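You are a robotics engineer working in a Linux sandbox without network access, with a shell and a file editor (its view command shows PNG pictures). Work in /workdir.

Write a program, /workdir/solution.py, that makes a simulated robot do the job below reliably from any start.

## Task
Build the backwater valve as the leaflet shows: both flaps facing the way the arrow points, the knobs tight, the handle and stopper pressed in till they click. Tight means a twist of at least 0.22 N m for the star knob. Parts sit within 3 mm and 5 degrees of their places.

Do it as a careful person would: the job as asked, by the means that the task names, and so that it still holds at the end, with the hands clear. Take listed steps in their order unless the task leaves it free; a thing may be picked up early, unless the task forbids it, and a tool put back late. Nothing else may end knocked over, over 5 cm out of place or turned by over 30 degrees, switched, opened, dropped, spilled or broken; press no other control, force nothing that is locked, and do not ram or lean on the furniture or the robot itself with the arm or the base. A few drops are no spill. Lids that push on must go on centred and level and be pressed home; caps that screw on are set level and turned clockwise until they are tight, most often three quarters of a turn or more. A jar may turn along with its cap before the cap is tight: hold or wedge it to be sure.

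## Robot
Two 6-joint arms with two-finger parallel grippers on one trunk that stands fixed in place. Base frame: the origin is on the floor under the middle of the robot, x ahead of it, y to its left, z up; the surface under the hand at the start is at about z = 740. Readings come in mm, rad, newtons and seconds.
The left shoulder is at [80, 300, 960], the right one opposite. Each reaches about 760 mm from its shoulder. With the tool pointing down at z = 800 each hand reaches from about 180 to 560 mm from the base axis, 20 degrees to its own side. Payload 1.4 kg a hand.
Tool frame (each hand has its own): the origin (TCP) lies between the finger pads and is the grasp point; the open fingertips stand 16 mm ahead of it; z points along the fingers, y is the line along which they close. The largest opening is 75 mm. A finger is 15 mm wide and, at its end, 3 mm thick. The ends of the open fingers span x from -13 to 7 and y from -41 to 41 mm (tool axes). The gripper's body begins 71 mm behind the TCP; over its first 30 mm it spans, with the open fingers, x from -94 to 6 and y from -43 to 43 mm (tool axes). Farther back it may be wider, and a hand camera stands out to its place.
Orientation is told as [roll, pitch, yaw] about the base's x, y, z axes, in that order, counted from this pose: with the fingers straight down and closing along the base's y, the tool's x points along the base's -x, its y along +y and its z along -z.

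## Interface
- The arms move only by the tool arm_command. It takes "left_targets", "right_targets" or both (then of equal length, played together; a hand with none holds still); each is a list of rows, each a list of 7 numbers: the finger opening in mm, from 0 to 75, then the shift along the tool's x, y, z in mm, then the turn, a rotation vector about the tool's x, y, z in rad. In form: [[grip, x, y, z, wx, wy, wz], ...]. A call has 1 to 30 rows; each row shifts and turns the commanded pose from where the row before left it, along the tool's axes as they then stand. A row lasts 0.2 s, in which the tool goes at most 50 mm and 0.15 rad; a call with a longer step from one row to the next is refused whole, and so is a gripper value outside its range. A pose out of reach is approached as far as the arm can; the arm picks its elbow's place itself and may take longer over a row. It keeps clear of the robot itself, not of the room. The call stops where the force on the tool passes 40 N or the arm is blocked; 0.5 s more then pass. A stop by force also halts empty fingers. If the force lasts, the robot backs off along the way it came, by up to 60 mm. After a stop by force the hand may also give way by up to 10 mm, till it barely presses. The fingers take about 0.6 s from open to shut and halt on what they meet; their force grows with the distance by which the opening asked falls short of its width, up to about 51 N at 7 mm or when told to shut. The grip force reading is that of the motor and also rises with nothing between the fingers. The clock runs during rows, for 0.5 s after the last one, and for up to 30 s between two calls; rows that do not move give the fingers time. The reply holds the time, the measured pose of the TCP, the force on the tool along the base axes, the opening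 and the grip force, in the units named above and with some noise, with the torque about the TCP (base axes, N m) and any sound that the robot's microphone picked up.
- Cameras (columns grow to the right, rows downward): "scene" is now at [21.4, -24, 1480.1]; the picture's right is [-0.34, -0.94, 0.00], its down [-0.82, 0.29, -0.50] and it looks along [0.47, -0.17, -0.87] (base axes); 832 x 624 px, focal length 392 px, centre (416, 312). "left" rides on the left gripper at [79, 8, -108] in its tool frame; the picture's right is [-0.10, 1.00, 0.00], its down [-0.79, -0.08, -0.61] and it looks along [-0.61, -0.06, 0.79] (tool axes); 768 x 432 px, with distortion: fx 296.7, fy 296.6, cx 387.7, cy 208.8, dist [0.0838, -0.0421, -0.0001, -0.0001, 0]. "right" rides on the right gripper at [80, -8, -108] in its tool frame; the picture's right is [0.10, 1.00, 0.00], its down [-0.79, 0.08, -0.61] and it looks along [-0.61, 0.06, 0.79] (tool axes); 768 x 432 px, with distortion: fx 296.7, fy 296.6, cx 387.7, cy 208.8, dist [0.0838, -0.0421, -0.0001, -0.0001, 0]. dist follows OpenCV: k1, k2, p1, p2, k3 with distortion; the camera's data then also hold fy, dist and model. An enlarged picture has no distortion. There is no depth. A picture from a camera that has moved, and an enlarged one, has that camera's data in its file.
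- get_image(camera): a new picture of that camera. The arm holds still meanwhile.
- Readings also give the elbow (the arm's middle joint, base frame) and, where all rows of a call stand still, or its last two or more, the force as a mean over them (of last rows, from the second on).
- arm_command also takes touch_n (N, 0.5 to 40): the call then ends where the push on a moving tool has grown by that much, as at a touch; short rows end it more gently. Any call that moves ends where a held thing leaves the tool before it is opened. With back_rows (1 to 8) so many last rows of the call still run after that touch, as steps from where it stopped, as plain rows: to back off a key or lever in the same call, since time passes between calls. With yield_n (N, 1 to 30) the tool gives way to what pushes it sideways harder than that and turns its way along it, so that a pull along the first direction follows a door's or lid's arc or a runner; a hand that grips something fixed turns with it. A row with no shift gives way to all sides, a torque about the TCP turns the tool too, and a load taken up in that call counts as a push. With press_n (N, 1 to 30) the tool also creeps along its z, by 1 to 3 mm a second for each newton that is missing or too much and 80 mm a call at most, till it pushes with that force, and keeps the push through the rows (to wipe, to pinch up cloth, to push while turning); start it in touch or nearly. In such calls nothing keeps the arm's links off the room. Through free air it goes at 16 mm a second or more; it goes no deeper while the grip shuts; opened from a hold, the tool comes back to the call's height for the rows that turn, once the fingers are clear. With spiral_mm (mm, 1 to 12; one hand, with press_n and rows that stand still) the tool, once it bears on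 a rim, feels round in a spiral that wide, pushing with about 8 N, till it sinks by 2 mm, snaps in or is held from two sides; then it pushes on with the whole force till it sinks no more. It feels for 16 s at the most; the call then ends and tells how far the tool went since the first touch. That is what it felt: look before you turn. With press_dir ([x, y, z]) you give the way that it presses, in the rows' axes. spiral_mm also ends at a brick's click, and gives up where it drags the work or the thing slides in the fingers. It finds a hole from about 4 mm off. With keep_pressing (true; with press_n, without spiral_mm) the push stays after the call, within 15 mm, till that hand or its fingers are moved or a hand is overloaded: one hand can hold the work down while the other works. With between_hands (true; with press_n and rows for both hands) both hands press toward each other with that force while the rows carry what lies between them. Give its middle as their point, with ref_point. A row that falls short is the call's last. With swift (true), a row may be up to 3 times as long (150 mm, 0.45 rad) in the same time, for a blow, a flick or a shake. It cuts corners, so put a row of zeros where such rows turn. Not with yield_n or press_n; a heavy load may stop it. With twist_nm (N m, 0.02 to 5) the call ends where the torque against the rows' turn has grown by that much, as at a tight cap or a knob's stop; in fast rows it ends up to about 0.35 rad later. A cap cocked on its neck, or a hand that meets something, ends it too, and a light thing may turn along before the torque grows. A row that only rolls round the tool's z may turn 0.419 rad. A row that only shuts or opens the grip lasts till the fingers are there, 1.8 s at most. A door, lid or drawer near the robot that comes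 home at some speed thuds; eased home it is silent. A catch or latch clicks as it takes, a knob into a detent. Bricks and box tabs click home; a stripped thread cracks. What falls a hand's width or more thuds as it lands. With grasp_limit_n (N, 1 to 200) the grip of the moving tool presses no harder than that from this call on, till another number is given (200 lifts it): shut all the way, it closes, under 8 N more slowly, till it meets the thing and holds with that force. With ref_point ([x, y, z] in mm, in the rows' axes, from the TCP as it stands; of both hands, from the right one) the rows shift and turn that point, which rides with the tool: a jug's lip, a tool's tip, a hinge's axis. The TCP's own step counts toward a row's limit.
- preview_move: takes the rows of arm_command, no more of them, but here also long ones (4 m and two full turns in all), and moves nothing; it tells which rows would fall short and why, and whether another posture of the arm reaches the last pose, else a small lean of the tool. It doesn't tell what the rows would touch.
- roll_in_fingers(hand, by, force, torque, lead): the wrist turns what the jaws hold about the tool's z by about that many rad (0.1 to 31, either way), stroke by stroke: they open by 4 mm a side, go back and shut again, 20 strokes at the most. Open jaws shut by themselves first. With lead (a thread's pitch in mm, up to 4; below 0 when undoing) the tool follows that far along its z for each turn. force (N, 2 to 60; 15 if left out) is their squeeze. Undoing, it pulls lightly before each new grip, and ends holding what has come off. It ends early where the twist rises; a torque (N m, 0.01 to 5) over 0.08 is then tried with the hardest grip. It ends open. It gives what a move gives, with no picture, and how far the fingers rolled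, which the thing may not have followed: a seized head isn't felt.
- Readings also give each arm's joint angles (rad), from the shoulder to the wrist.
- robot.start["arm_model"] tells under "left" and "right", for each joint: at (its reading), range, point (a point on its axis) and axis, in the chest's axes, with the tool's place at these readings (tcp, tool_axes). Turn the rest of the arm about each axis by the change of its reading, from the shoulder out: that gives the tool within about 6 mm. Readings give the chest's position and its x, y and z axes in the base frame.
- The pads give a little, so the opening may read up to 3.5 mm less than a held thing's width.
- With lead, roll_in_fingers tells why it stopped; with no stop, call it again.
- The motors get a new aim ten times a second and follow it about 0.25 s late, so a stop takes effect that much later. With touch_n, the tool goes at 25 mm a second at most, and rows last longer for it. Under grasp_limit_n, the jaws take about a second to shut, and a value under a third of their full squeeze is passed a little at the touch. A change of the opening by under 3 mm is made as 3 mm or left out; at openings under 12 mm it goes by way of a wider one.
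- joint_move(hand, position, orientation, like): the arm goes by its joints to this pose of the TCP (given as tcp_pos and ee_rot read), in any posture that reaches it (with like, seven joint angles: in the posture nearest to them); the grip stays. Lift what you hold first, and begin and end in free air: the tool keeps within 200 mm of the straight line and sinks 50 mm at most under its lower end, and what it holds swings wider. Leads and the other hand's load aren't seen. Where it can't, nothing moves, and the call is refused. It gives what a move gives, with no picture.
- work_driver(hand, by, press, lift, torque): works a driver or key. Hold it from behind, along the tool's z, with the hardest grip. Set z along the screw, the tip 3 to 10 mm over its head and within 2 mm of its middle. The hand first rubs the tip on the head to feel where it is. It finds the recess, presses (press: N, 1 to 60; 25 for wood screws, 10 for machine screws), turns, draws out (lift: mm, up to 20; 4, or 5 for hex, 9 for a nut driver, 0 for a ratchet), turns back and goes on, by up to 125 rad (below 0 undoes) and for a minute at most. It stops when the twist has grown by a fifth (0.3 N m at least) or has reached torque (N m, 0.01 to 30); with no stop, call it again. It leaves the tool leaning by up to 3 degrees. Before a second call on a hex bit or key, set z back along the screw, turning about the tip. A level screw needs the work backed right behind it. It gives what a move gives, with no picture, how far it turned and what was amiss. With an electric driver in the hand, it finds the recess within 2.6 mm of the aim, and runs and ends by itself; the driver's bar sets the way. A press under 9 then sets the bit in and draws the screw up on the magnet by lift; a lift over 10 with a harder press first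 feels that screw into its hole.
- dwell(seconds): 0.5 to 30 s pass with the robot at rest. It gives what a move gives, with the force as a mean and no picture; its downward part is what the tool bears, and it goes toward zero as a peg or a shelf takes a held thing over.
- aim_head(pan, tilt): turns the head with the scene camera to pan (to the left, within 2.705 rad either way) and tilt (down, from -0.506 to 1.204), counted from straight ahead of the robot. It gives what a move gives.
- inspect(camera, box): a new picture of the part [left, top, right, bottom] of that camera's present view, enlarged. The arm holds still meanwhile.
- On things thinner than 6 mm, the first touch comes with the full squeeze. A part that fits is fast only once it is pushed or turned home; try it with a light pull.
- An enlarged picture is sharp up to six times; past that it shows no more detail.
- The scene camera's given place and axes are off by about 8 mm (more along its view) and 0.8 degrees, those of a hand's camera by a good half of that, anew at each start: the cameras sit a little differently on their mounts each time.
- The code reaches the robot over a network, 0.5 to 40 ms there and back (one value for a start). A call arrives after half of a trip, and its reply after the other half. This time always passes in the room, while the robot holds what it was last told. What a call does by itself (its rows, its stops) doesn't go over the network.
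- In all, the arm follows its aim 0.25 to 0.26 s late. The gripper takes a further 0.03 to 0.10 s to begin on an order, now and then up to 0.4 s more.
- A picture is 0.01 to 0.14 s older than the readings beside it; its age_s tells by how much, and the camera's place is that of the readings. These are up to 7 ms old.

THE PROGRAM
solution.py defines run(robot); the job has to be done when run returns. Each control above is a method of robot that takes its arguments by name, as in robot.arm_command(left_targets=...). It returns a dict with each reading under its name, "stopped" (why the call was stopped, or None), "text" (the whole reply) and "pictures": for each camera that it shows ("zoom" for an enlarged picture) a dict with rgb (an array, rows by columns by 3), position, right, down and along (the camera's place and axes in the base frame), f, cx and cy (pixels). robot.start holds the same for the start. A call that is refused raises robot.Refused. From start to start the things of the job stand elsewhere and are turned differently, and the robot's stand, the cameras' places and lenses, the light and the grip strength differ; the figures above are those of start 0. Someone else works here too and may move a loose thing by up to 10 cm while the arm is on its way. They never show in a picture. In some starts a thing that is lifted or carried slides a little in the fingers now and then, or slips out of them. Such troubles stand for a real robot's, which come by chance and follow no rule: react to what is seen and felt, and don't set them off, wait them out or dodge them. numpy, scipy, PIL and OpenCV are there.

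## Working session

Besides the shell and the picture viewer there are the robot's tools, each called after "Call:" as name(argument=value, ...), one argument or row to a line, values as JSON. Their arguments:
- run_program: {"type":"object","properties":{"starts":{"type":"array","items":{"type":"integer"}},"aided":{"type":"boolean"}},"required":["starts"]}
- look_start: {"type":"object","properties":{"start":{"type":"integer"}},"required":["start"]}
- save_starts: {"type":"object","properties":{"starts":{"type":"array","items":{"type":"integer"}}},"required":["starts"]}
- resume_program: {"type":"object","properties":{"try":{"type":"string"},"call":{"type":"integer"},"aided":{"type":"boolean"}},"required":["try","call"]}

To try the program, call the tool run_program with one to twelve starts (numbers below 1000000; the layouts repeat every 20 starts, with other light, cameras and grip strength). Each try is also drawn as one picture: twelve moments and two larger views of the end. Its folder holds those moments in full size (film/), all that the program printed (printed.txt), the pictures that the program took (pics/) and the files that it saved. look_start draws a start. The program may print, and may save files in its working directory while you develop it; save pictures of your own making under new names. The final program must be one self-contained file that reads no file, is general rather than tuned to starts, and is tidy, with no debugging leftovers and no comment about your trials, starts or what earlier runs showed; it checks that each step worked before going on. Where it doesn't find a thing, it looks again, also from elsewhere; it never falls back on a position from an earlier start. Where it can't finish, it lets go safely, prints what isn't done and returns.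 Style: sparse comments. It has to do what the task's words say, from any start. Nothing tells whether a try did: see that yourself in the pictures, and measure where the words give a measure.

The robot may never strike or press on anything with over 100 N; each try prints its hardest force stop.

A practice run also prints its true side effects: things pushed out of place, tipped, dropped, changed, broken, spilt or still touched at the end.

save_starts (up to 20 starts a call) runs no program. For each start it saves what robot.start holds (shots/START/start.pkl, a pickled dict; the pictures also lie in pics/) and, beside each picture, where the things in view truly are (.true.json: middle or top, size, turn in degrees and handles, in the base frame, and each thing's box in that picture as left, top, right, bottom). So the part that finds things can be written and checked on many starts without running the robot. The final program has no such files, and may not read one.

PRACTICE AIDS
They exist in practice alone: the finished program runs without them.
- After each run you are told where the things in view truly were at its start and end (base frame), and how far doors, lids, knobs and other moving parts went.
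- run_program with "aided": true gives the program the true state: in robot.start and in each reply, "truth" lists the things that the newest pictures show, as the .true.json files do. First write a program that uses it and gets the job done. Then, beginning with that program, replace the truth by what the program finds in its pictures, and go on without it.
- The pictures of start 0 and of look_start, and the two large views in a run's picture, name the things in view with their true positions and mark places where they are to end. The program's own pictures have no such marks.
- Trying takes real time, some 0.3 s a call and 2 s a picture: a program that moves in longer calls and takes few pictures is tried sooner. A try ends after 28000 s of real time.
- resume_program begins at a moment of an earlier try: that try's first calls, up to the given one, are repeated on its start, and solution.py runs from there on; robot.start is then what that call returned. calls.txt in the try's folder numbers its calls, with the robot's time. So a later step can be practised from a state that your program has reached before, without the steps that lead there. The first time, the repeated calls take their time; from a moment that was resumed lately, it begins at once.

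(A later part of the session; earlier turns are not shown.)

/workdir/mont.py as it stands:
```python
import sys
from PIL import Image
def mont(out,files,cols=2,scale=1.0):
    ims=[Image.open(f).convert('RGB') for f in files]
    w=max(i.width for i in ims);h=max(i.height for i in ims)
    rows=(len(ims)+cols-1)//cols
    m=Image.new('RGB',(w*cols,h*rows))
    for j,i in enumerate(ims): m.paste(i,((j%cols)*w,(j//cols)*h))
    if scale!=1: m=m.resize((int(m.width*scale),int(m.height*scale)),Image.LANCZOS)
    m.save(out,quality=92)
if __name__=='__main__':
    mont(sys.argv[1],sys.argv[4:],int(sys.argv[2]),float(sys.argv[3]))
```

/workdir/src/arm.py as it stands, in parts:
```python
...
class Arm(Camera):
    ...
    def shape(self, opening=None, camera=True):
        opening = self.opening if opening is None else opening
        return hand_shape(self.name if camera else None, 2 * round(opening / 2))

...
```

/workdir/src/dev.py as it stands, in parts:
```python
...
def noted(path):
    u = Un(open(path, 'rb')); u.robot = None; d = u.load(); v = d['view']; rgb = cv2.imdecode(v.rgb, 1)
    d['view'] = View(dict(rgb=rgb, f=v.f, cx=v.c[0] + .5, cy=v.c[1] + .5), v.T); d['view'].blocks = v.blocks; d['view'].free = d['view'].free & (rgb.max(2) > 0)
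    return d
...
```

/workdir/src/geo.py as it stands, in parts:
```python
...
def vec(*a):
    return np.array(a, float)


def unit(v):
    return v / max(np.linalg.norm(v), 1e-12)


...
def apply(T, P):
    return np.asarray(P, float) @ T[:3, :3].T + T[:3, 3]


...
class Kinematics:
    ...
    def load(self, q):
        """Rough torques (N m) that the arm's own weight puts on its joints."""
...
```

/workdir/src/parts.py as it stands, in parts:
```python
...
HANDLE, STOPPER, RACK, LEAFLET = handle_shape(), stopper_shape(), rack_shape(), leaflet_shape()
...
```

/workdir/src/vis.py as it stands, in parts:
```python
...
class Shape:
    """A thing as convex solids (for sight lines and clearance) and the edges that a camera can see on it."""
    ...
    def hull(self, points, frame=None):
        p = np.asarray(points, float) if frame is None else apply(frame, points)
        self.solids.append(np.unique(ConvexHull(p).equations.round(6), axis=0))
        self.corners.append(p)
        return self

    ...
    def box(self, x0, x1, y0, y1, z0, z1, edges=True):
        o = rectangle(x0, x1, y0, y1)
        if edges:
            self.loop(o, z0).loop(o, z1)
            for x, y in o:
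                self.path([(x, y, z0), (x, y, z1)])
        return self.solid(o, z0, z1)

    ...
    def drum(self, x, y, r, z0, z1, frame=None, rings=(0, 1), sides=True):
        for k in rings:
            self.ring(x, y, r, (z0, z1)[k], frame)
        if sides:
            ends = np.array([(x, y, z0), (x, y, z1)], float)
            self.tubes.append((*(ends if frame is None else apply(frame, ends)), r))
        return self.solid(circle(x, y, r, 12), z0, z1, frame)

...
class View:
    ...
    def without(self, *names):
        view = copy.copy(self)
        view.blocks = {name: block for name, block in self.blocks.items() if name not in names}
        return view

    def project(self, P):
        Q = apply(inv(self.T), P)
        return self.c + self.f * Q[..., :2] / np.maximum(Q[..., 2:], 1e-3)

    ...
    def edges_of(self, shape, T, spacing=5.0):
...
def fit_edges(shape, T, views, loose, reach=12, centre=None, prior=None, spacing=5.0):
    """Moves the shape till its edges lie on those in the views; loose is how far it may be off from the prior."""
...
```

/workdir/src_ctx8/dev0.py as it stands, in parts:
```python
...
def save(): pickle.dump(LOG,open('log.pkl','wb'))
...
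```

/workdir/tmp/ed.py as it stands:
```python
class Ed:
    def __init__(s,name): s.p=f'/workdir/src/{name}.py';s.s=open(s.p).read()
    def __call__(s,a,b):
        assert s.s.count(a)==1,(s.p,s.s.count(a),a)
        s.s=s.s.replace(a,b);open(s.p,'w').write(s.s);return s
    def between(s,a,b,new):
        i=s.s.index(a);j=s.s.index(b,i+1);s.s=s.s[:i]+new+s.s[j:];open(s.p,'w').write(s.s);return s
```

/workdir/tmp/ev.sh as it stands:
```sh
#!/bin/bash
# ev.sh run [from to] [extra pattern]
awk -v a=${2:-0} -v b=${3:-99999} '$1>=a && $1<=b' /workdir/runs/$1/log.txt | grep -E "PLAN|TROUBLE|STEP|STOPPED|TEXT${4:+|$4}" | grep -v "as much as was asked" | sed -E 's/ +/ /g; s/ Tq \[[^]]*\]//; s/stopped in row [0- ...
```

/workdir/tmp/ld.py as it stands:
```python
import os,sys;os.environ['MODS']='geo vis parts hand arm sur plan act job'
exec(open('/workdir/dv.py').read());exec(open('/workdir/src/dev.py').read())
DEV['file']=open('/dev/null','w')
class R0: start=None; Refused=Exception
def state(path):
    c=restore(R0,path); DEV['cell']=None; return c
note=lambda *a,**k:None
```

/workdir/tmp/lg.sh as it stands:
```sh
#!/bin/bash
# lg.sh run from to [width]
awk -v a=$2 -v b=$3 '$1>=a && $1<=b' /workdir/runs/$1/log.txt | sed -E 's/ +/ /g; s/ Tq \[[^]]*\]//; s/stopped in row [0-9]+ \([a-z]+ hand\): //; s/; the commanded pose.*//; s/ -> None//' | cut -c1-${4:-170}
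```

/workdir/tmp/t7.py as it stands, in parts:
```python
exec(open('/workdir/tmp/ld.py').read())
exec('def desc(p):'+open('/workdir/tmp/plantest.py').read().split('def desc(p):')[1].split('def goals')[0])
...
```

View /workdir/tmp/a.jpg

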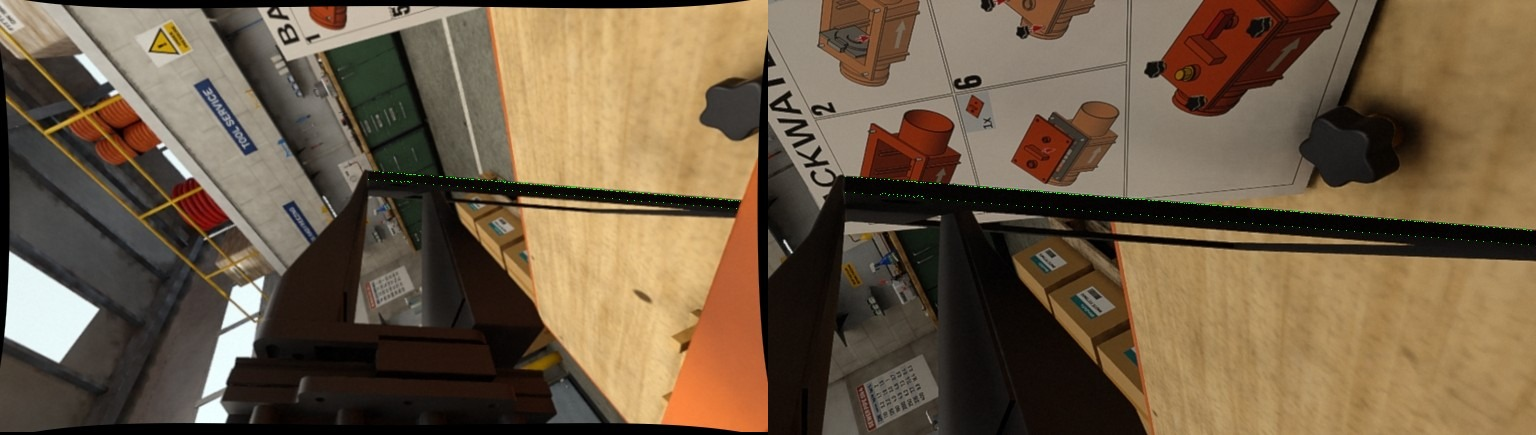

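```bash
cd /workdir && for r in runs/02[3-7]*; do [ -f $r/log.txt ] && grep "~ regard" $r/log.txt | sed -E 's/ +/ /g; s/^ //' | awk -v r=${r#runs/} '{if($1==p){ if($7>s+0.06 || s<0.55) print r,$1,$5,s"/"n,"->",$7"/"$9,$11,$12,$13,$14,$15,$16,$17; p=""} else {p=$1;s=$7;n=$9}}'; done | head -60; for s in 1 3 9 14; do echo == $s; tmp/ev.sh 027_start$s | grep -E "TROUBLE|STOPPED|TEXT" | grep -v torque; done
```

```text
024_start2 433 HANDLE 0.00/0 -> 0.00/0 [0. 0. 0. 0. 0. 0.] 
024_start2 436 HANDLE 0.00/0 -> 0.00/0 [ 0. 0. 0. -0. 0. 0.]
024_start2 439 HANDLE 0.00/0 -> 0.00/0 [ 0. 0. 0. -0. -0. 0.]
024_start2 446 HANDLE 0.00/0 -> 0.00/0 [ 0. 0. -0. -0. -0. 0.]
024_start2 493 STOPPER 0.69/128 -> 0.79/124 [ 4.1 -1.6 -0.7 -1.1 -1.4 -0.1]
025_start14 363 KNOB 0.16/133 -> 0.22/131 [ 3. -3.3 13.7 6.2 4.9 -4.1]
025_start14 368 KNOB 0.35/100 -> 0.38/102 [-2.6 -0.5 4.5 -2.6 4.8 -9.8] 
025_start14 373 KNOB 0.22/101 -> 0.59/109 [-6.8 -7.7 19. -0.1 1.5 11.4] 
025_start14 379 KNOB 0.43/104 -> 0.43/96 [ 11.6 0.8 -3.7 0.5 -2.5 -10.3]
025_start14 385 KNOB 0.37/94 -> 0.49/75 [-2.3 -0.4 20.7 1.1 -2.7 -0.6] 
025_start14 396 KNOB 0.52/68 -> 0.56/29 [-0.9 -0.6 14.1 -0.1 -0.8 1.7] 
025_start14 399 KNOB 0.47/69 -> 0.48/68 [ 1.3 0.5 -0.2 -0.9 -0.4 5.4]
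025_start14 402 KNOB 0.49/67 -> 0.50/32 [-2. -2. 10.5 -1.1 0.4 8.1] 
025_start14 408 KNOB 0.37/42 -> 0.39/40 [-3. -0.7 8.7 0.1 0.8 -1.1] 
025_start14 415 KNOB 0.48/68 -> 0.48/66 [ 4.3 1.9 -4.1 -0.5 0.4 -3.6]
025_start14 418 KNOB 0.50/65 -> 0.71/25 [-0. 0.6 15.3 0.3 -1.1 -2.2] 
025_start14 430 KNOB 0.55/59 -> 0.82/25 [-4.2 -1.2 12.4 1.6 -4.3 -0.5] 
025_start14 433 KNOB 0.53/43 -> 0.53/41 [ 3.7 1.3 5.2 0.8 0.1 -11.3]
025_start15 155 GATE 0.00/0 -> 0.00/0 [ 0. -0. 0. 0. -0. -0.]
025_start18 257 LID 0.31/492 -> 0.78/502 [ 0.8 -0.2 0.2 15. 2.2 4.4]
025_start4 759 HANDLE 0.00/0 -> 0.00/0 [ 0. 0. 0. -0. -0. 0.]
025_start6 793 HANDLE 0.54/236 -> 0.55/233 [ 0.7 0.3 0.4 0.2 1.7 -0.2]
026_start18 294 LID 0.32/493 -> 0.32/493 [-0.2 1.5 1.8 10.2 1.8 1.1] 
027_start14 779 HANDLE 0.00/0 -> 0.00/0 [ 0. -0. 0. -0. -0. 0.]
027_start3 806 HANDLE 0.00/0 -> 0.00/0 [ 0. 0. 0. 0. -0. -0.]
027_start3 847 HANDLE 0.59/268 -> 0.72/247 [ 0.7 -0. 1.1 0.5 -7.3 0.
027_start8 137 GATE 0.54/347 -> 0.54/345 [ 0.1 -0.1 -0.8 -0.3 -0.3 -0.
027_start8 195 GASKET 0.82/484 -> 0.96/410 [ 6.8 0.4 -6.3 -0.8 6.5 -0.1]
027_start9 132 GATE 0.54/274 -> 0.54/273 [-0.3 0.2 0.8 -0.4 0.3 -0.1] 
027_start9 854 HANDLE 0.00/0 -> 0.00/0 [-0. -0. 0. 0. -0. -0.] 
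== 1
 249 474s TROUBLE in grab : the lid is not where it was
 249 474s TROUBLE in take : the lid is not where it was
 249 474s TROUBLE in put : the lid is not where it was
 898 1970s TEXT heard: snap
 965 2083s TEXT heard: snap
== 3
 82 164s TROUBLE in survey : not found: handle
 756 1800s TROUBLE in grab : the handle is not where it was
 756 1800s TROUBLE in take : the handle is not where it was
 756 1800s TROUBLE in put : the handle is not where it was
 821 1912s TEXT heard: snap
 846 1971s TEXT heard: pop
 876 2014s TEXT heard: snap
 939 2146s TEXT heard: snap
== 9
 432 904s TROUBLE in screw : the knob 1 is no longer on its stud
 866 2028s TEXT heard: snap
 924 2139s TEXT heard: snap
== 14
 791 1942s TEXT heard: snap
 836 2022s TEXT heard: snap
```

```bash
cd /workdir && tmp/ev.sh 027_start3 745 880 '~ (examine|regard|spot)|`gauge|clasp|examine |press|hold_in|way HANDLE|guesses HANDLE' | cut -c1-175; grep -n "HANDLE" runs/027_start3/log.txt | head -12 | sed -E 's/ +/ /g' | cut -c1-150
```

```text
 745 1776s STOPPED the torque grew by the amount asked
 747 1780s STOPPED the torque grew by the amount asked
 751 1793s examine knob 4 <97.0,-77.0,11.0 y-169 t0> (1.50 0.30)
 752 1793s ~ examine KNOB sup 0.89 n 166 moved [ 0.6 -0.3 0.2 -0.3 0.8 -11.6]
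 752 1793s `examine -> True 
 752 1793s === STEP handle
 753 1793s PLAN handle 0.0: (take right w56([0,4,43] 45)) put <57.0,1.1,-5.9 y-0 t0>
 756 1800s ~ spot HANDLE sup 0.19 n 260 moved [ -6.7 -15.7 -2.6 0. -0. 0.4]
 756 1800s TROUBLE in grab : the handle is not where it was
 756 1800s TROUBLE in take : the handle is not where it was
 756 1800s TROUBLE in put : the handle is not where it was
 758 1806s guesses HANDLE . -> (fit0.72/46) 
 759 1806s ~ way HANDLE sup 0.62 n 271 share [1. 0.67] <369.5,-229.2,-133.6 y-147 t98>
 759 1806s PLAN handle 1.0: (take right w56([0,0,48] 82)) put <57.0,1.1,-5.9 y180 t0>
 762 1813s ~ spot HANDLE sup 0.49 n 276 moved [-2.9 -1. 4.4 -0.1 0.3 0.2]
 765 1816s ~ spot HANDLE sup 0.54 n 275 moved [ 0.1 -1.2 0.1 -0.5 0.6 -0.2]
 767 1820s clasp right handle w56([0,0,48] 82) | at [ 344.4 -189.6 -121.2] lag [-0.1 -0.5 0.6] open 55.0 F [ 2. -1. 4.] 
 769 1822s ~ regard HANDLE sup 0.66 n 248 moved [ 0.3 0.2 -1.8 -1. 1.6 0. ]
 769 1822s ~ regard HANDLE sup 0.67 n 244 moved [ 0.3 0.2 -2. -1. 1.6 0.1]
 769 1822s PLAN handle 3.5: (lay <330.8,-225.5,-133.7 y116 t98>) (take right w56([0,-3,47] 82)) put <57.0,1.1,-5.9 y180 t0>
 772 1833s ~ regard HANDLE sup 0.69 n 249 moved [ 0.1 0.1 -0.8 -0.5 -0.1 0.1]
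 772 1833s ~ regard HANDLE sup 0.70 n 247 moved [ 0. 0.1 -0.9 -0.5 0. 0. ]
 777 1840s ~ spot HANDLE sup 0.58 n 279 moved [-0.5 -1.9 5.2 0.1 0.3 -0. ]
 777 1840s PLAN handle 0.0: (take right w56([0,-7,46] 75)) put <57.0,1.1,-5.9 y180 t0>
 780 1842s ~ spot HANDLE sup 0.58 n 268 moved [ 0.2 -0.1 -0.5 -0.6 -0.3 0. ]
 783 1845s ~ spot HANDLE sup 0.54 n 277 moved [ 0.1 1.6 -0.1 -0.2 0.2 0.2]
 786 1850s clasp right handle w56([0,-7,46] 75) | at [ 375.2 -203.2 -129.9] lag [ 0. 0.4 -0.4] open 55.1 F [-0. -0. 2.] 
 788 1851s ~ regard HANDLE sup 0.65 n 247 moved [-0.1 0.3 -0.1 0.2 0.2 0.4]
 788 1851s ~ regard HANDLE sup 0.66 n 238 moved [-0.1 0.4 0.1 0.1 0.2 0.5]
 788 1851s PLAN handle 0.0: put <57.0,1.1,-5.9 y180 t0>
 792 1872s ~ regard HANDLE sup 0.68 n 186 moved [ 4.9 0.2 0.5 -0.1 2.3 0. ]
 792 1872s ~ regard HANDLE sup 0.71 n 182 moved [ 6. 0.3 0.9 -0.1 1.8 0. ]
 793 1872s `gauge <56.0,2.1,42.1 y-179 t2> lead [[56.0, 2.1, 42.1], [55.9, 2.6, 54.1]] true [573.0, -45.0, 963.0] y90.0 t1 
 795 1874s ~ regard HANDLE sup 0.69 n 197 moved [ 2.3 0.3 0.9 -0.1 -1. -0.2]
 795 1874s ~ regard HANDLE sup 0.68 n 196 moved [ 2.4 0.3 1. -0.1 -1.1 -0.1]
 796 1874s `gauge <59.4,2.2,28.3 y179 t0> lead [[59.4, 2.2, 28.3], [59.3, 2.2, 40.3]] true [572.0, -48.0, 948.0] y90.0 t1 
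 798 1876s ~ regard HANDLE sup 0.67 n 199 moved [ 1.7 0.3 0.7 -0.1 -0.6 -0.1]
 798 1876s ~ regard HANDLE sup 0.67 n 198 moved [ 1.9 0.3 0.8 -0.1 -0.7 -0.1]
 799 1876s `gauge <56.6,1.3,26.4 y-180 t0> lead [[56.6, 1.3, 26.4], [56.6, 1.3, 38.4]] true [571.0, -45.0, 946.0] y90.0 t1 
 806 1888s ~ regard HANDLE sup 0.00 n 0 moved [ 0. 0. 0. 0. -0. -0.]
 806 1888s ~ regard HANDLE sup 0.00 n 0 moved [ 0. 0. 0. 0. -0. -0.]
 807 1888s `gauge <57.6,0.2,-3.8 y180 t1> lead [[57.6, 0.2, -3.8], [57.5, 0.1, 8.2]] true [570.0, -47.0, 916.0] y90.0 t2 
 809 1891s press handle <57.0,1.1,-7.9 y-0 t0>
 821 1912s TEXT heard: snap
 824 1921s examine handle <57.0,1.1,-7.9 y-0 t0> (1.50 0.05)
 825 1921s ~ examine HANDLE sup 0.71 n 244 moved [-0.1 0.3 0.2 1.4 3.9 -0.5]
 830 1938s ~ examine HANDLE sup 0.00 n 0 moved [-14.4 12.2 8.5 -0.3 1.1 -1.6]
 833 1951s ~ examine HANDLE sup 0.83 n 194 moved [-2.5 -0.2 2.7 0.9 2. -0.5]
 833 1951s `examine -> False 
 835 1952s PLAN handle 0.0: (take left w56([0,6,44] 60)) put <57.0,1.1,-5.9 y-0 t0>
 839 1961s ~ spot HANDLE sup 0.65 n 205 moved [-2.4 0.1 -0.1 -0.1 1.6 1.8]
 842 1965s ~ spot HANDLE sup 0.71 n 213 moved [ 0.9 2.1 -1. -0.6 0.6 1.7]
 845 1969s clasp left handle w56([0,6,44] 60) | at [56.7 -7.6 45.7] lag [-0.1 -1.4 0.3] open 56.1 F [-0. 1. 1.] 
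 846 1971s TEXT heard: pop
 847 1971s ~ regard HANDLE sup 0.59 n 268 moved [-0.4 0. -1.1 0. 3.6 -0.1]
 847 1971s ~ regard HANDLE sup 0.72 n 247 moved [ 0.7 -0. 1.1 0.5 -7.3 0. ]
 847 1971s PLAN handle 0.1: put <57.0,1.1,-5.9 y-0 t0>
 850 1979s ~ regard HANDLE sup 0.71 n 179 moved [ 0.8 -0. -0.1 -0.1 -0.2 0. ]
 850 1979s ~ regard HANDLE sup 0.72 n 175 moved [ 1.1 0. -0.1 -0.1 -0.3 0. ]
 851 1979s `gauge <56.4,3.8,42.6 y-0 t1> lead [[56.4, 3.8, 42.6], [56.4, 3.7, 54.6]] true [573.0, -48.0, 963.0] y86.0 t0 
 855 1983s ~ regard HANDLE sup 0.74 n 181 moved [-1.3 -0.1 0.2 0. -0.4 0.1]
 855 1983s ~ regard HANDLE sup 0.74 n 183 moved [-3.8 0. 0.9 -0.2 -7.4 0.1]
 856 1983s `gauge <57.5,1.3,26.7 y-0 t0> lead [[57.5, 1.3, 26.7], [57.6, 1.3, 38.7]] true [571.0, -48.0, 947.0] y86.0 t1 
 861 1988s ~ regard HANDLE sup 0.72 n 142 moved [-1.1 0.2 0.2 -0.1 -0.2 0.1]
 861 1988s ~ regard HANDLE sup 0.72 n 143 moved [-1.6 -0.1 0.2 -0.2 -0. 0.1]
 862 1988s `gauge <56.9,1.2,-6.4 y-0 t0> lead [[56.9, 1.2, -6.4], [56.8, 1.1, 5.6]] true [571.0, -47.0, 914.0] y86.0 t1 
 864 1992s press handle <57.0,1.1,-7.9 y-0 t0>
 876 2014s TEXT heard: snap
 879 2024s examine handle <57.0,1.1,-7.9 y-0 t0> (1.50 0.05)
 880 2024s ~ examine HANDLE sup 0.72 n 246 moved [-0.1 0.3 0.2 1.8 3.8 -1.6]
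51: 18 14s guesses HANDLE . -> (fit0.71/37) 
52: 18 14s confirm handle HANDLE scene fit0.71/37
53: 19 14s ~ way HANDLE sup 0.51 n 230 share [1. 0.86] <325.3,-206.4,-150.0 y33 t0>
114: 64 119s guesses HANDLE . -> () 
120: 66 126s guesses HANDLE . -> () 
126: 68 130s guesses HANDLE . -> () 
132: 70 134s guesses HANDLE . -> () 
138: 72 137s guesses HANDLE . -> () 
144: 74 140s guesses HANDLE . -> () 
150: 76 144s guesses HANDLE . -> () 
156: 78 148s guesses HANDLE . -> () 
169: 83 164s guesses HANDLE . -> (fit0.73/38) 
```

```bash
cd /workdir && tmp/ev.sh 027_start3 880 900 '~ (examine|regard|spot)|`gauge|clasp|examine |press|hold_in' | cut -c1-150; ls runs/027_start3/o*way_HANDLE.jpg; grep "way HANDLE" runs/027_start3/log.txt| sed -E 's/ +/ /g'; R=runs/027_start3; python3 mont.py tmp/a.jpg 3 0.62 $R/o0019_way_HANDLE.jpg $R/o0084_way_HANDLE.jpg $R/o0759_way_HANDLE.jpg $R/o0756_spot_HANDLE.jpg $R/o0765_spot_HANDLE.jpg $R/o0798_regard_HANDLE.jpg $R/o0825_examine_HANDLE.jpg $R/o0833_examine_HANDLE.jpg $R/o0842_spot_HANDLE.jpg
```

```text
 880 2024s ~ examine HANDLE sup 0.72 n 246 moved [-0.1 0.3 0.2 1.8 3.8 -1.6]
 883 2035s ~ examine HANDLE sup 0.77 n 192 moved [-1.1 0.1 1.2 0.9 2.8 -2.2]
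 886 2047s ~ examine HANDLE sup 0.00 n 0 moved [ 0.8 23.1 1.3 0.3 0.1 -1.9]
 886 2047s `examine -> False 
 888 2048s examine handle <57.0,1.1,-7.9 y-0 t0> (1.50 0.05)
 889 2048s ~ examine HANDLE sup 0.71 n 246 moved [-0.1 0.4 0.2 1.8 3.8 -1.6]
 892 2060s ~ examine HANDLE sup 0.00 n 0 moved [-24.2 20.6 16.5 0.9 1.7 -0.7]
 895 2073s ~ examine HANDLE sup 0.65 n 119 moved [ 0.4 -1.3 0.1 0.9 0.3 -1.6]
 895 2073s `examine -> True 
 895 2073s === STEP stopper
 896 2073s PLAN stopper 0.0: (take right w26([0,0,24] 52)) put <-65.0,1.1,13.5 y45 t0>
 899 2079s ~ spot STOPPER sup 0.74 n 215 moved [ 1.3 -3.4 0.2 -0.6 -0.4 -2.2]
runs/027_start3/o0019_way_HANDLE.jpg
runs/027_start3/o0084_way_HANDLE.jpg
runs/027_start3/o0759_way_HANDLE.jpg
 19 14s ~ way HANDLE sup 0.51 n 230 share [1. 0.86] <325.3,-206.4,-150.0 y33 t0>
 84 164s ~ way HANDLE sup 0.52 n 230 share [1. 0.86] <325.5,-206.3,-150.0 y33 t0>
 759 1806s ~ way HANDLE sup 0.62 n 271 share [1. 0.67] <369.5,-229.2,-133.6 y-147 t98>
```

View /workdir/tmp/a.jpg

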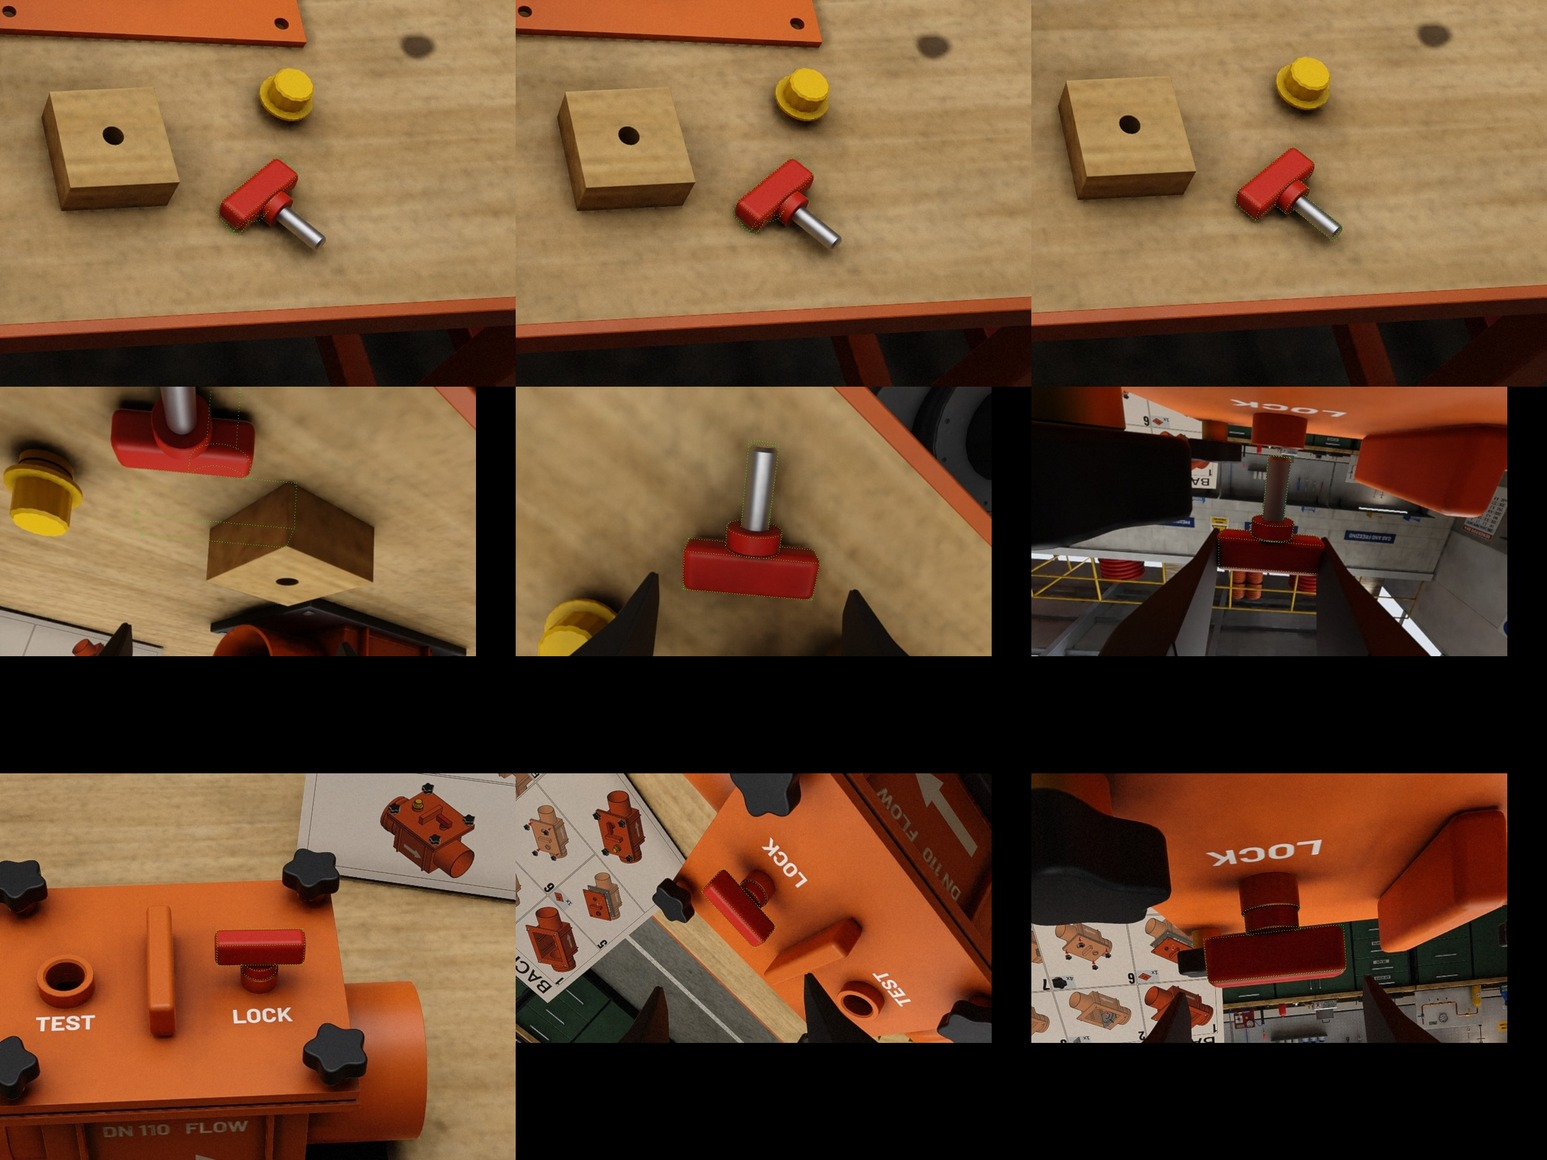

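```bash
cd /workdir && cat > tmp/crop.py <<'E'
# crop.py out cols px files(n*.pkl): crops round the fit, enlarged, with the overlay
exec(open('/workdir/tmp/ld.py').read())
def crop(d,shape=None,T=None,px=400):
    v=d['view'];shape=shape or d['shape'];T=d['fit'].T if T is None else T
    uv=v.project(apply(T,np.concatenate(shape.corners)));c=(uv.min(0)+uv.max(0))/2;h=np.ptp(uv,axis=0).max()*0.6;s=px/2/h
    M=np.array([[s,0,px/2-s*c[0]],[0,s,px/2-s*c[1]]]);im=cv2.warpAffine(v.rgb,M,(px,px),flags=cv2.INTER_CUBIC)
    for p in v.edges_of(shape,T,max(1,6/s))[1]:
        x,y=np.round(M@[*p,1]).astype(int)
        if 0<=x<px-1 and 0<=y<px-1: im[y:y+2,x:x+2]=(0,255,0)
    return im
def sheet(ims,cols,out='/workdir/tmp/a.jpg'):
    ims=ims+[ims[0]*0]*(-len(ims)%cols);Image.fromarray(np.vstack([np.hstack(ims[i:i+cols]) for i in range(0,len(ims),cols)])).save(out,quality=92)
if sys.argv[0].endswith('crop.py'):
    sheet([crop(noted(f),px=int(sys.argv[2])) for f in sys.argv[3:]],int(sys.argv[1]))
E
R=runs/027_start3; python3 tmp/crop.py 4 400 $R/n0759_way_HANDLE.pkl $R/n0765_spot_HANDLE.pkl $R/n0769_regard_HANDLE.pkl $R/n0798_regard_HANDLE.pkl $R/n0825_examine_HANDLE.pkl $R/n0833_examine_HANDLE.pkl $R/n0842_spot_HANDLE.pkl $R/n0830_examine_HANDLE.pkl
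```

```text
(no output)
```

View /workdir/tmp/a.jpg

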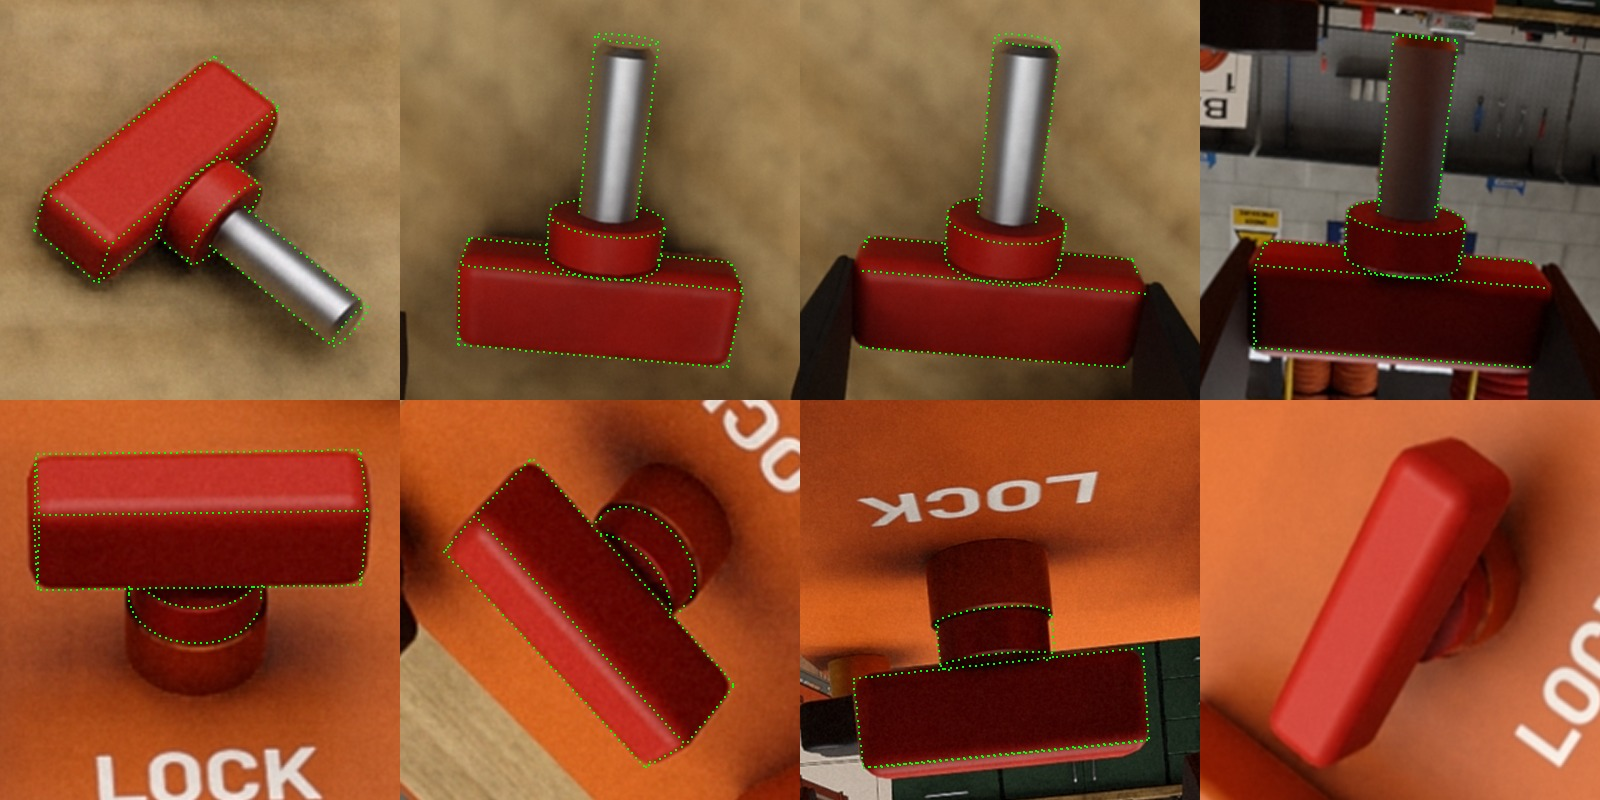

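```bash
cd /workdir && python3 - <<'E'
exec(open('tmp/ed.py').read())
e=Ed('vis')
e("""    def add(self, other,""","""    def rounded(self, low, high, r):
        \"\"\"A box with rounded edges, of which only the outline shows.\"\"\"
        core = np.array(list(itertools.product(*zip(vec(*low) + r, vec(*high) - r))))
        self.tubes += [(a, b, r) for a, b in itertools.combinations(core, 2) if (a != b).sum() == 1]
        ways = [unit(vec(*way)) for way in itertools.product((0, 1), repeat=3) if any(way)]
        return self.hull([p + r * way * np.sign(p - core.mean(0)) for p in core for way in ways])

    def add(self, other,""")
E
cat > tmp/t8.py <<'E'
exec(open('/workdir/tmp/crop.py').read())
import glob,json
print([t for t in json.load(open(glob.glob('shots/1/pics/*scene.true.json')[0]))['things'] if 'handle' in t['name']] if 0 else '')
fs=[f for r in ('027_start3','027_start1','027_start9','027_start14','025_start4','025_start15') for f in sorted(glob.glob(f'runs/{r}/n*HANDLE.pkl')) if 'review' not in f]
D=[]
for f in fs[::2]:
    d=noted(f)
    if d['fit'].support>0.53 and d['fit'].count>120: d['view']=d['view'].without('handle');d['f']=f;D.append(d)
print(len(D))
def make(p):
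    return Shape().drum(0,0,p['sr'],p['s0'],31,rings=(0,)).drum(0,0,p['cr'],31,p['z0'],rings=(0,)).rounded((-p['L'],-p['W'],p['z0']),(p['L'],p['W'],p['z1']),p['r'])
def score(S,keep=False):
    F=[fit_edges(S,d['fit'].T,[d['view']],(3,3,3,.03,.03,.03),3,spacing=4) for d in D]
    if keep:
        for d,f in zip(D,F): d['fit']=f
    return np.mean([f.support for f in F]),np.mean([f.count for f in F])
print('old',score(HANDLE))
p=dict(sr=5.4,s0=1,cr=11,z0=39.5,z1=57.5,L=28,W=8,r=3)
best=score(make(p),True);print(best)
for it in range(3):
    for k in p:
        for s in (1,-1):
            while True:
                q=dict(p);q[k]+=s*(0.6,0.3,0.15)[it];sc=score(make(q))
                if sc[0]>best[0]+0.0005: p,best=q,sc
                else: break
    best=score(make(p),True);print({k:round(v,2) for k,v in p.items()},best,flush=True)
S=make(p);sheet([crop(d,S,px=300) for d in D[::max(1,len(D)//10)][:10]],5)
E
timeout 570 python3 tmp/t8.py; grep -o '"name": "locking handle"[^}]*' -r shots/1/pics/*scene.true.json | head -1 | cut -c1-300
```

```text
41
old (np.float64(0.704200757745342), np.float64(262.5609756097561))
(np.float64(0.7198481844081435), np.float64(204.34146341463415))
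{'sr': 5.4, 's0': 1.6, 'cr': 11, 'z0': 38.9, 'z1': 57.5, 'L': 27.4, 'W': 8, 'r': 3.6} (np.float64(0.7498424944356226), np.float64(195.609756097561))
{'sr': 5.4, 's0': 1.6, 'cr': 11, 'z0': 38.9, 'z1': 57.5, 'L': 27.4, 'W': 8, 'r': 3.6} (np.float64(0.7560557023922644), np.float64(196.02439024390245))
{'sr': 5.55, 's0': 1.6, 'cr': 11, 'z0': 38.9, 'z1': 57.5, 'L': 27.4, 'W': 8, 'r': 3.6} (np.float64(0.7590718701972011), np.float64(196.85365853658536))
"name": "locking handle", "centre": [450.0, -280.0, 769.0], "size": [56.0, 22.0, 58.0], "yaw": -72.0, "tilt": 0, "foot_top_z": [740.0, 798.0], "box": [473, 326, 496, 346]
```

View /workdir/tmp/a.jpg

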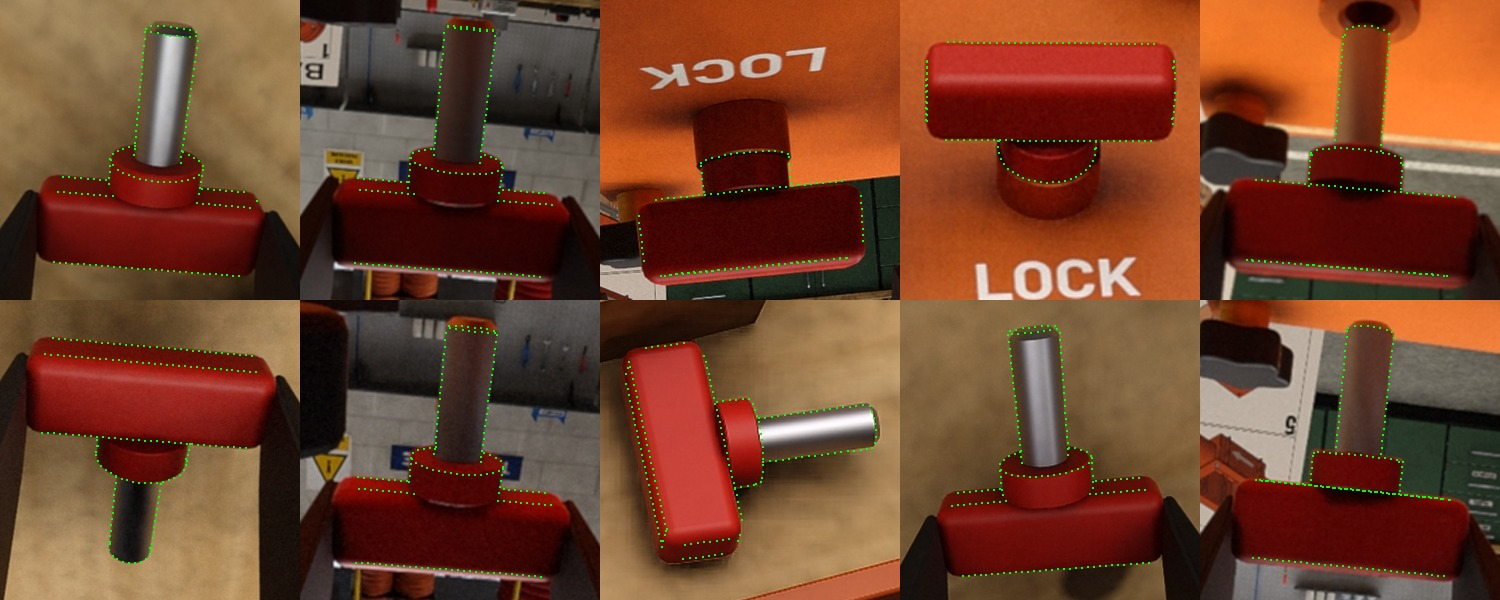

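```bash
cd /workdir && python3 - <<'E'
exec(open('tmp/ed.py').read())
e=Ed('parts')
e("""    return Shape().drum(0, 0, 5.4, 0, 31, rings=(0,)).drum(0, 0, 11, 31, 39).box(-26.7, 26.7, -7.4, 7.4, 40.2, 56.7)""",
"""    s = Shape().drum(0, 0, 4, 0, 1.5, rings=(), sides=False).drum(0, 0, 5.5, 1.5, 31, rings=(0,)).drum(0, 0, 11, 31, 39, rings=(0,))
    return s.rounded((-27.6, -8, 39), (27.6, 8, 57.6), 3.6)""")
E
grep -n "examine -> False" runs/027_start1/log.txt | cut -c1-60; tmp/ev.sh 027_start1 380 560 '~ examine|`examine|`gauge|clasp|start_thread|hold_in' | cut -c1-170 | head -50; tmp/lg.sh 027_start9 418 440 200 | grep -v settle | head -40
```

```text
991: 607  1210s `examine -> False  
 384 665s `gauge <-94.0,77.5,42.1 y-56 t1> lead [[-94.0, 77.5, 42.1], [-94.1, 77.5, 54.1]] true [646.0, 4.0, 945.0] y149.0 t1 
 388 668s `gauge <-96.0,77.6,24.0 y-46 t1> lead [[-96.0, 77.6, 24.0], [-96.1, 77.8, 36.0]] true [647.0, 8.0, 927.0] y157.0 t1 
 392 670s `gauge <-94.4,76.3,22.9 y-50 t0> lead [[-94.4, 76.3, 22.9], [-94.4, 76.2, 34.9]] true [645.0, 7.0, 926.0] y154.0 t1 
 396 673s `gauge <-99.0,77.1,24.0 y-47 t0> lead [[-99.0, 77.1, 24.0], [-99.0, 77.1, 36.0]] true [646.0, 10.0, 927.0] y156.0 t1 
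 403 678s `gauge <-96.5,77.5,20.4 y-49 t1> lead [[-96.5, 77.5, 20.4], [-96.6, 77.7, 32.4]] true [646.0, 8.0, 923.0] y155.0 t1 
 404 685s start_thread left <-100.2,64.3,40.8 y-98 t127> [648.13 5.3 908. ]
 407 690s `start_thread -> 0.39 
 526 999s STOPPED the torque grew by the amount asked
 528 1002s STOPPED the torque grew by the amount asked
 534 1019s ~ examine KNOB sup 0.88 n 153 moved [ -0. 0.1 0.2 -0.5 0.2 -25.8]
 534 1019s `examine -> True 
 534 1019s === STEP knob 2
 535 1019s PLAN knob 2 0.2: (take right w37([0,2,12] 52)) put <97.0,77.0,18.0 y-24 t0>
 545 1034s clasp right knob 2 w37([0,2,12] 52) | at [ 342.2 -167.5 -129.3] lag [ 1. 0.1 -0.3] open 36.2 F [-1. -0. -1.] 
 547 1035s PLAN knob 2 0.2: put <97.0,77.0,18.0 y-36 t0>
 552 1052s `gauge <98.4,77.9,39.0 y-31 t1> lead [[98.4, 77.9, 39.0], [98.3, 78.1, 51.0]] true [647.0, -189.0, 942.0] y-122.0 t2 
 556 1055s `gauge <97.4,77.1,24.1 y-36 t1> lead [[97.4, 77.1, 24.1], [97.3, 77.1, 36.1]] true [647.0, -188.0, 926.0] y-127.0 t1 
 560 1058s `gauge <96.8,76.4,20.3 y-32 t1> lead [[96.8, 76.4, 20.3], [96.8, 76.2, 32.3]] true [646.0, -188.0, 922.0] y-127.0 t1 
 419 867s send {'twist_nm': 0.25} | at [-104.7 65.9 38.8] lag [-5.9 -1.8 6.7] open 36.5 F [-2. 3. -1.]
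 421 872s send {'twist_nm': 0.25} | at [-104. 64.5 38.7] lag [-7.2 -2.5 6.6] open 35.2 F [-2. 2. 1.]
 423 878s send {'twist_nm': 0.25} | at [-104.8 65.9 38.1] lag [-5.9 -1.7 6.3] open 36.5 F [-1. 2. 0.]
 425 883s send {'twist_nm': 0.25} | at [-103.7 65. 38.2] lag [-6.8 -2.8 6.5] open 35.5 F [-3. 3. 0.]
 427 888s send {'twist_nm': 0.25} | at [-105. 65.8 36.5] lag [-6. -1.5 4.8] open 37.1 F [-2. 2. -1.]
 429 893s send {'twist_nm': 0.25} | at [-106.3 64. 38.2] lag [-7.8 -0.2 6.5] open 33.0 F [-4. 5. 2.]
 431 899s send {'twist_nm': 0.25} | at [-105. 64.4 38.6] lag [-7.4 -1.5 6.9] open 36.8 F [-6. 4. 1.]
 432 904s TROUBLE in screw : the knob 1 is no longer on its stud
 432 904s recover
 432 904s clear_off left
 433 905s L fingers 46.60 | at [-96.7 58.3 36.9] lag [ 0.7 -1.2 -0.4] open 46.7 F [ 0. -0. 1.] 
 434 906s L glide <-100.5,44.0,57.0 y-103 t126> 40 | at [-96.7 45.8 57.1] lag [ 1.9 -3.8 -0. ] open 46.7 F [ 1. -1. 0.] 
 436 914s L travel [ 1.2 -0.3 1.7 1.2 0. 0. ] | at [-637.4 -417.4 196.5] lag [ 1.5 2.6 -1.1] open 46.7 F [1. 1. 2.] 
 436 914s clear_off right
 438 921s R travel [-1.2 -0.3 1.7 1.2 0. 0. ] | at [ 452.2 -415.1 193.4] lag [ 1.9 -0.6 -0.7] open 45.4 F [-0. -1. -0.] 
 438 921s clear_off left
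 438 921s clear_off right
 438 921s locate knob 1 <-97.0,77.0,15.0 y-0 t0> (1.50 0.30)
 438 921s scan scene (leaflet knob 2 knob 3 knob 4 handle stopper block)
 439 921s review . (leaflet knob 2 knob 3 knob 4 handle stopper block)
 439 921s ~ review LEAFLET sup 0.71 n 131 moved [-7.7 1.8 0.6 -0.2 0.2 0.9]
 439 921s ~ review KNOB sup 0.90 n 23 moved [-0.1 0.2 -0. -0. 0. 0.2]
 439 921s ~ review KNOB sup 0.90 n 24 moved [-0.3 -0.3 -0. 0. 0. -0.2]
 439 921s ~ review KNOB sup 0.91 n 25 moved [-0. 0.1 0. 0. 0. -0.1]
 439 921s ~ review HANDLE sup 0.80 n 40 moved [ 1.3 -0.2 0. -0. -0. 0.3]
 439 921s ~ review STOPPER sup 0.80 n 42 moved [ 0.5 -0.6 -0. -0. -0. 0. ]
 439 921s ~ review BLOCK sup 0.76 n 56 moved [-0. 0. -0. -0. -0. 0.2]
 439 921s guesses KNOB . -> (fit0.68/14) 
 439 921s confirm knob 1 KNOB scene fit0.68/14
 440 921s ~ way KNOB sup 0.42 n 77 share [0.78 0.87] <-89.0,275.7,-142.4 y73 t59>
 440 921s search (lid gasket steel gate black gate knob 1 knob 2 knob 3 knob 4)
 440 921s uncover
 440 921s `uncover -> False 
 440 921s peer
```

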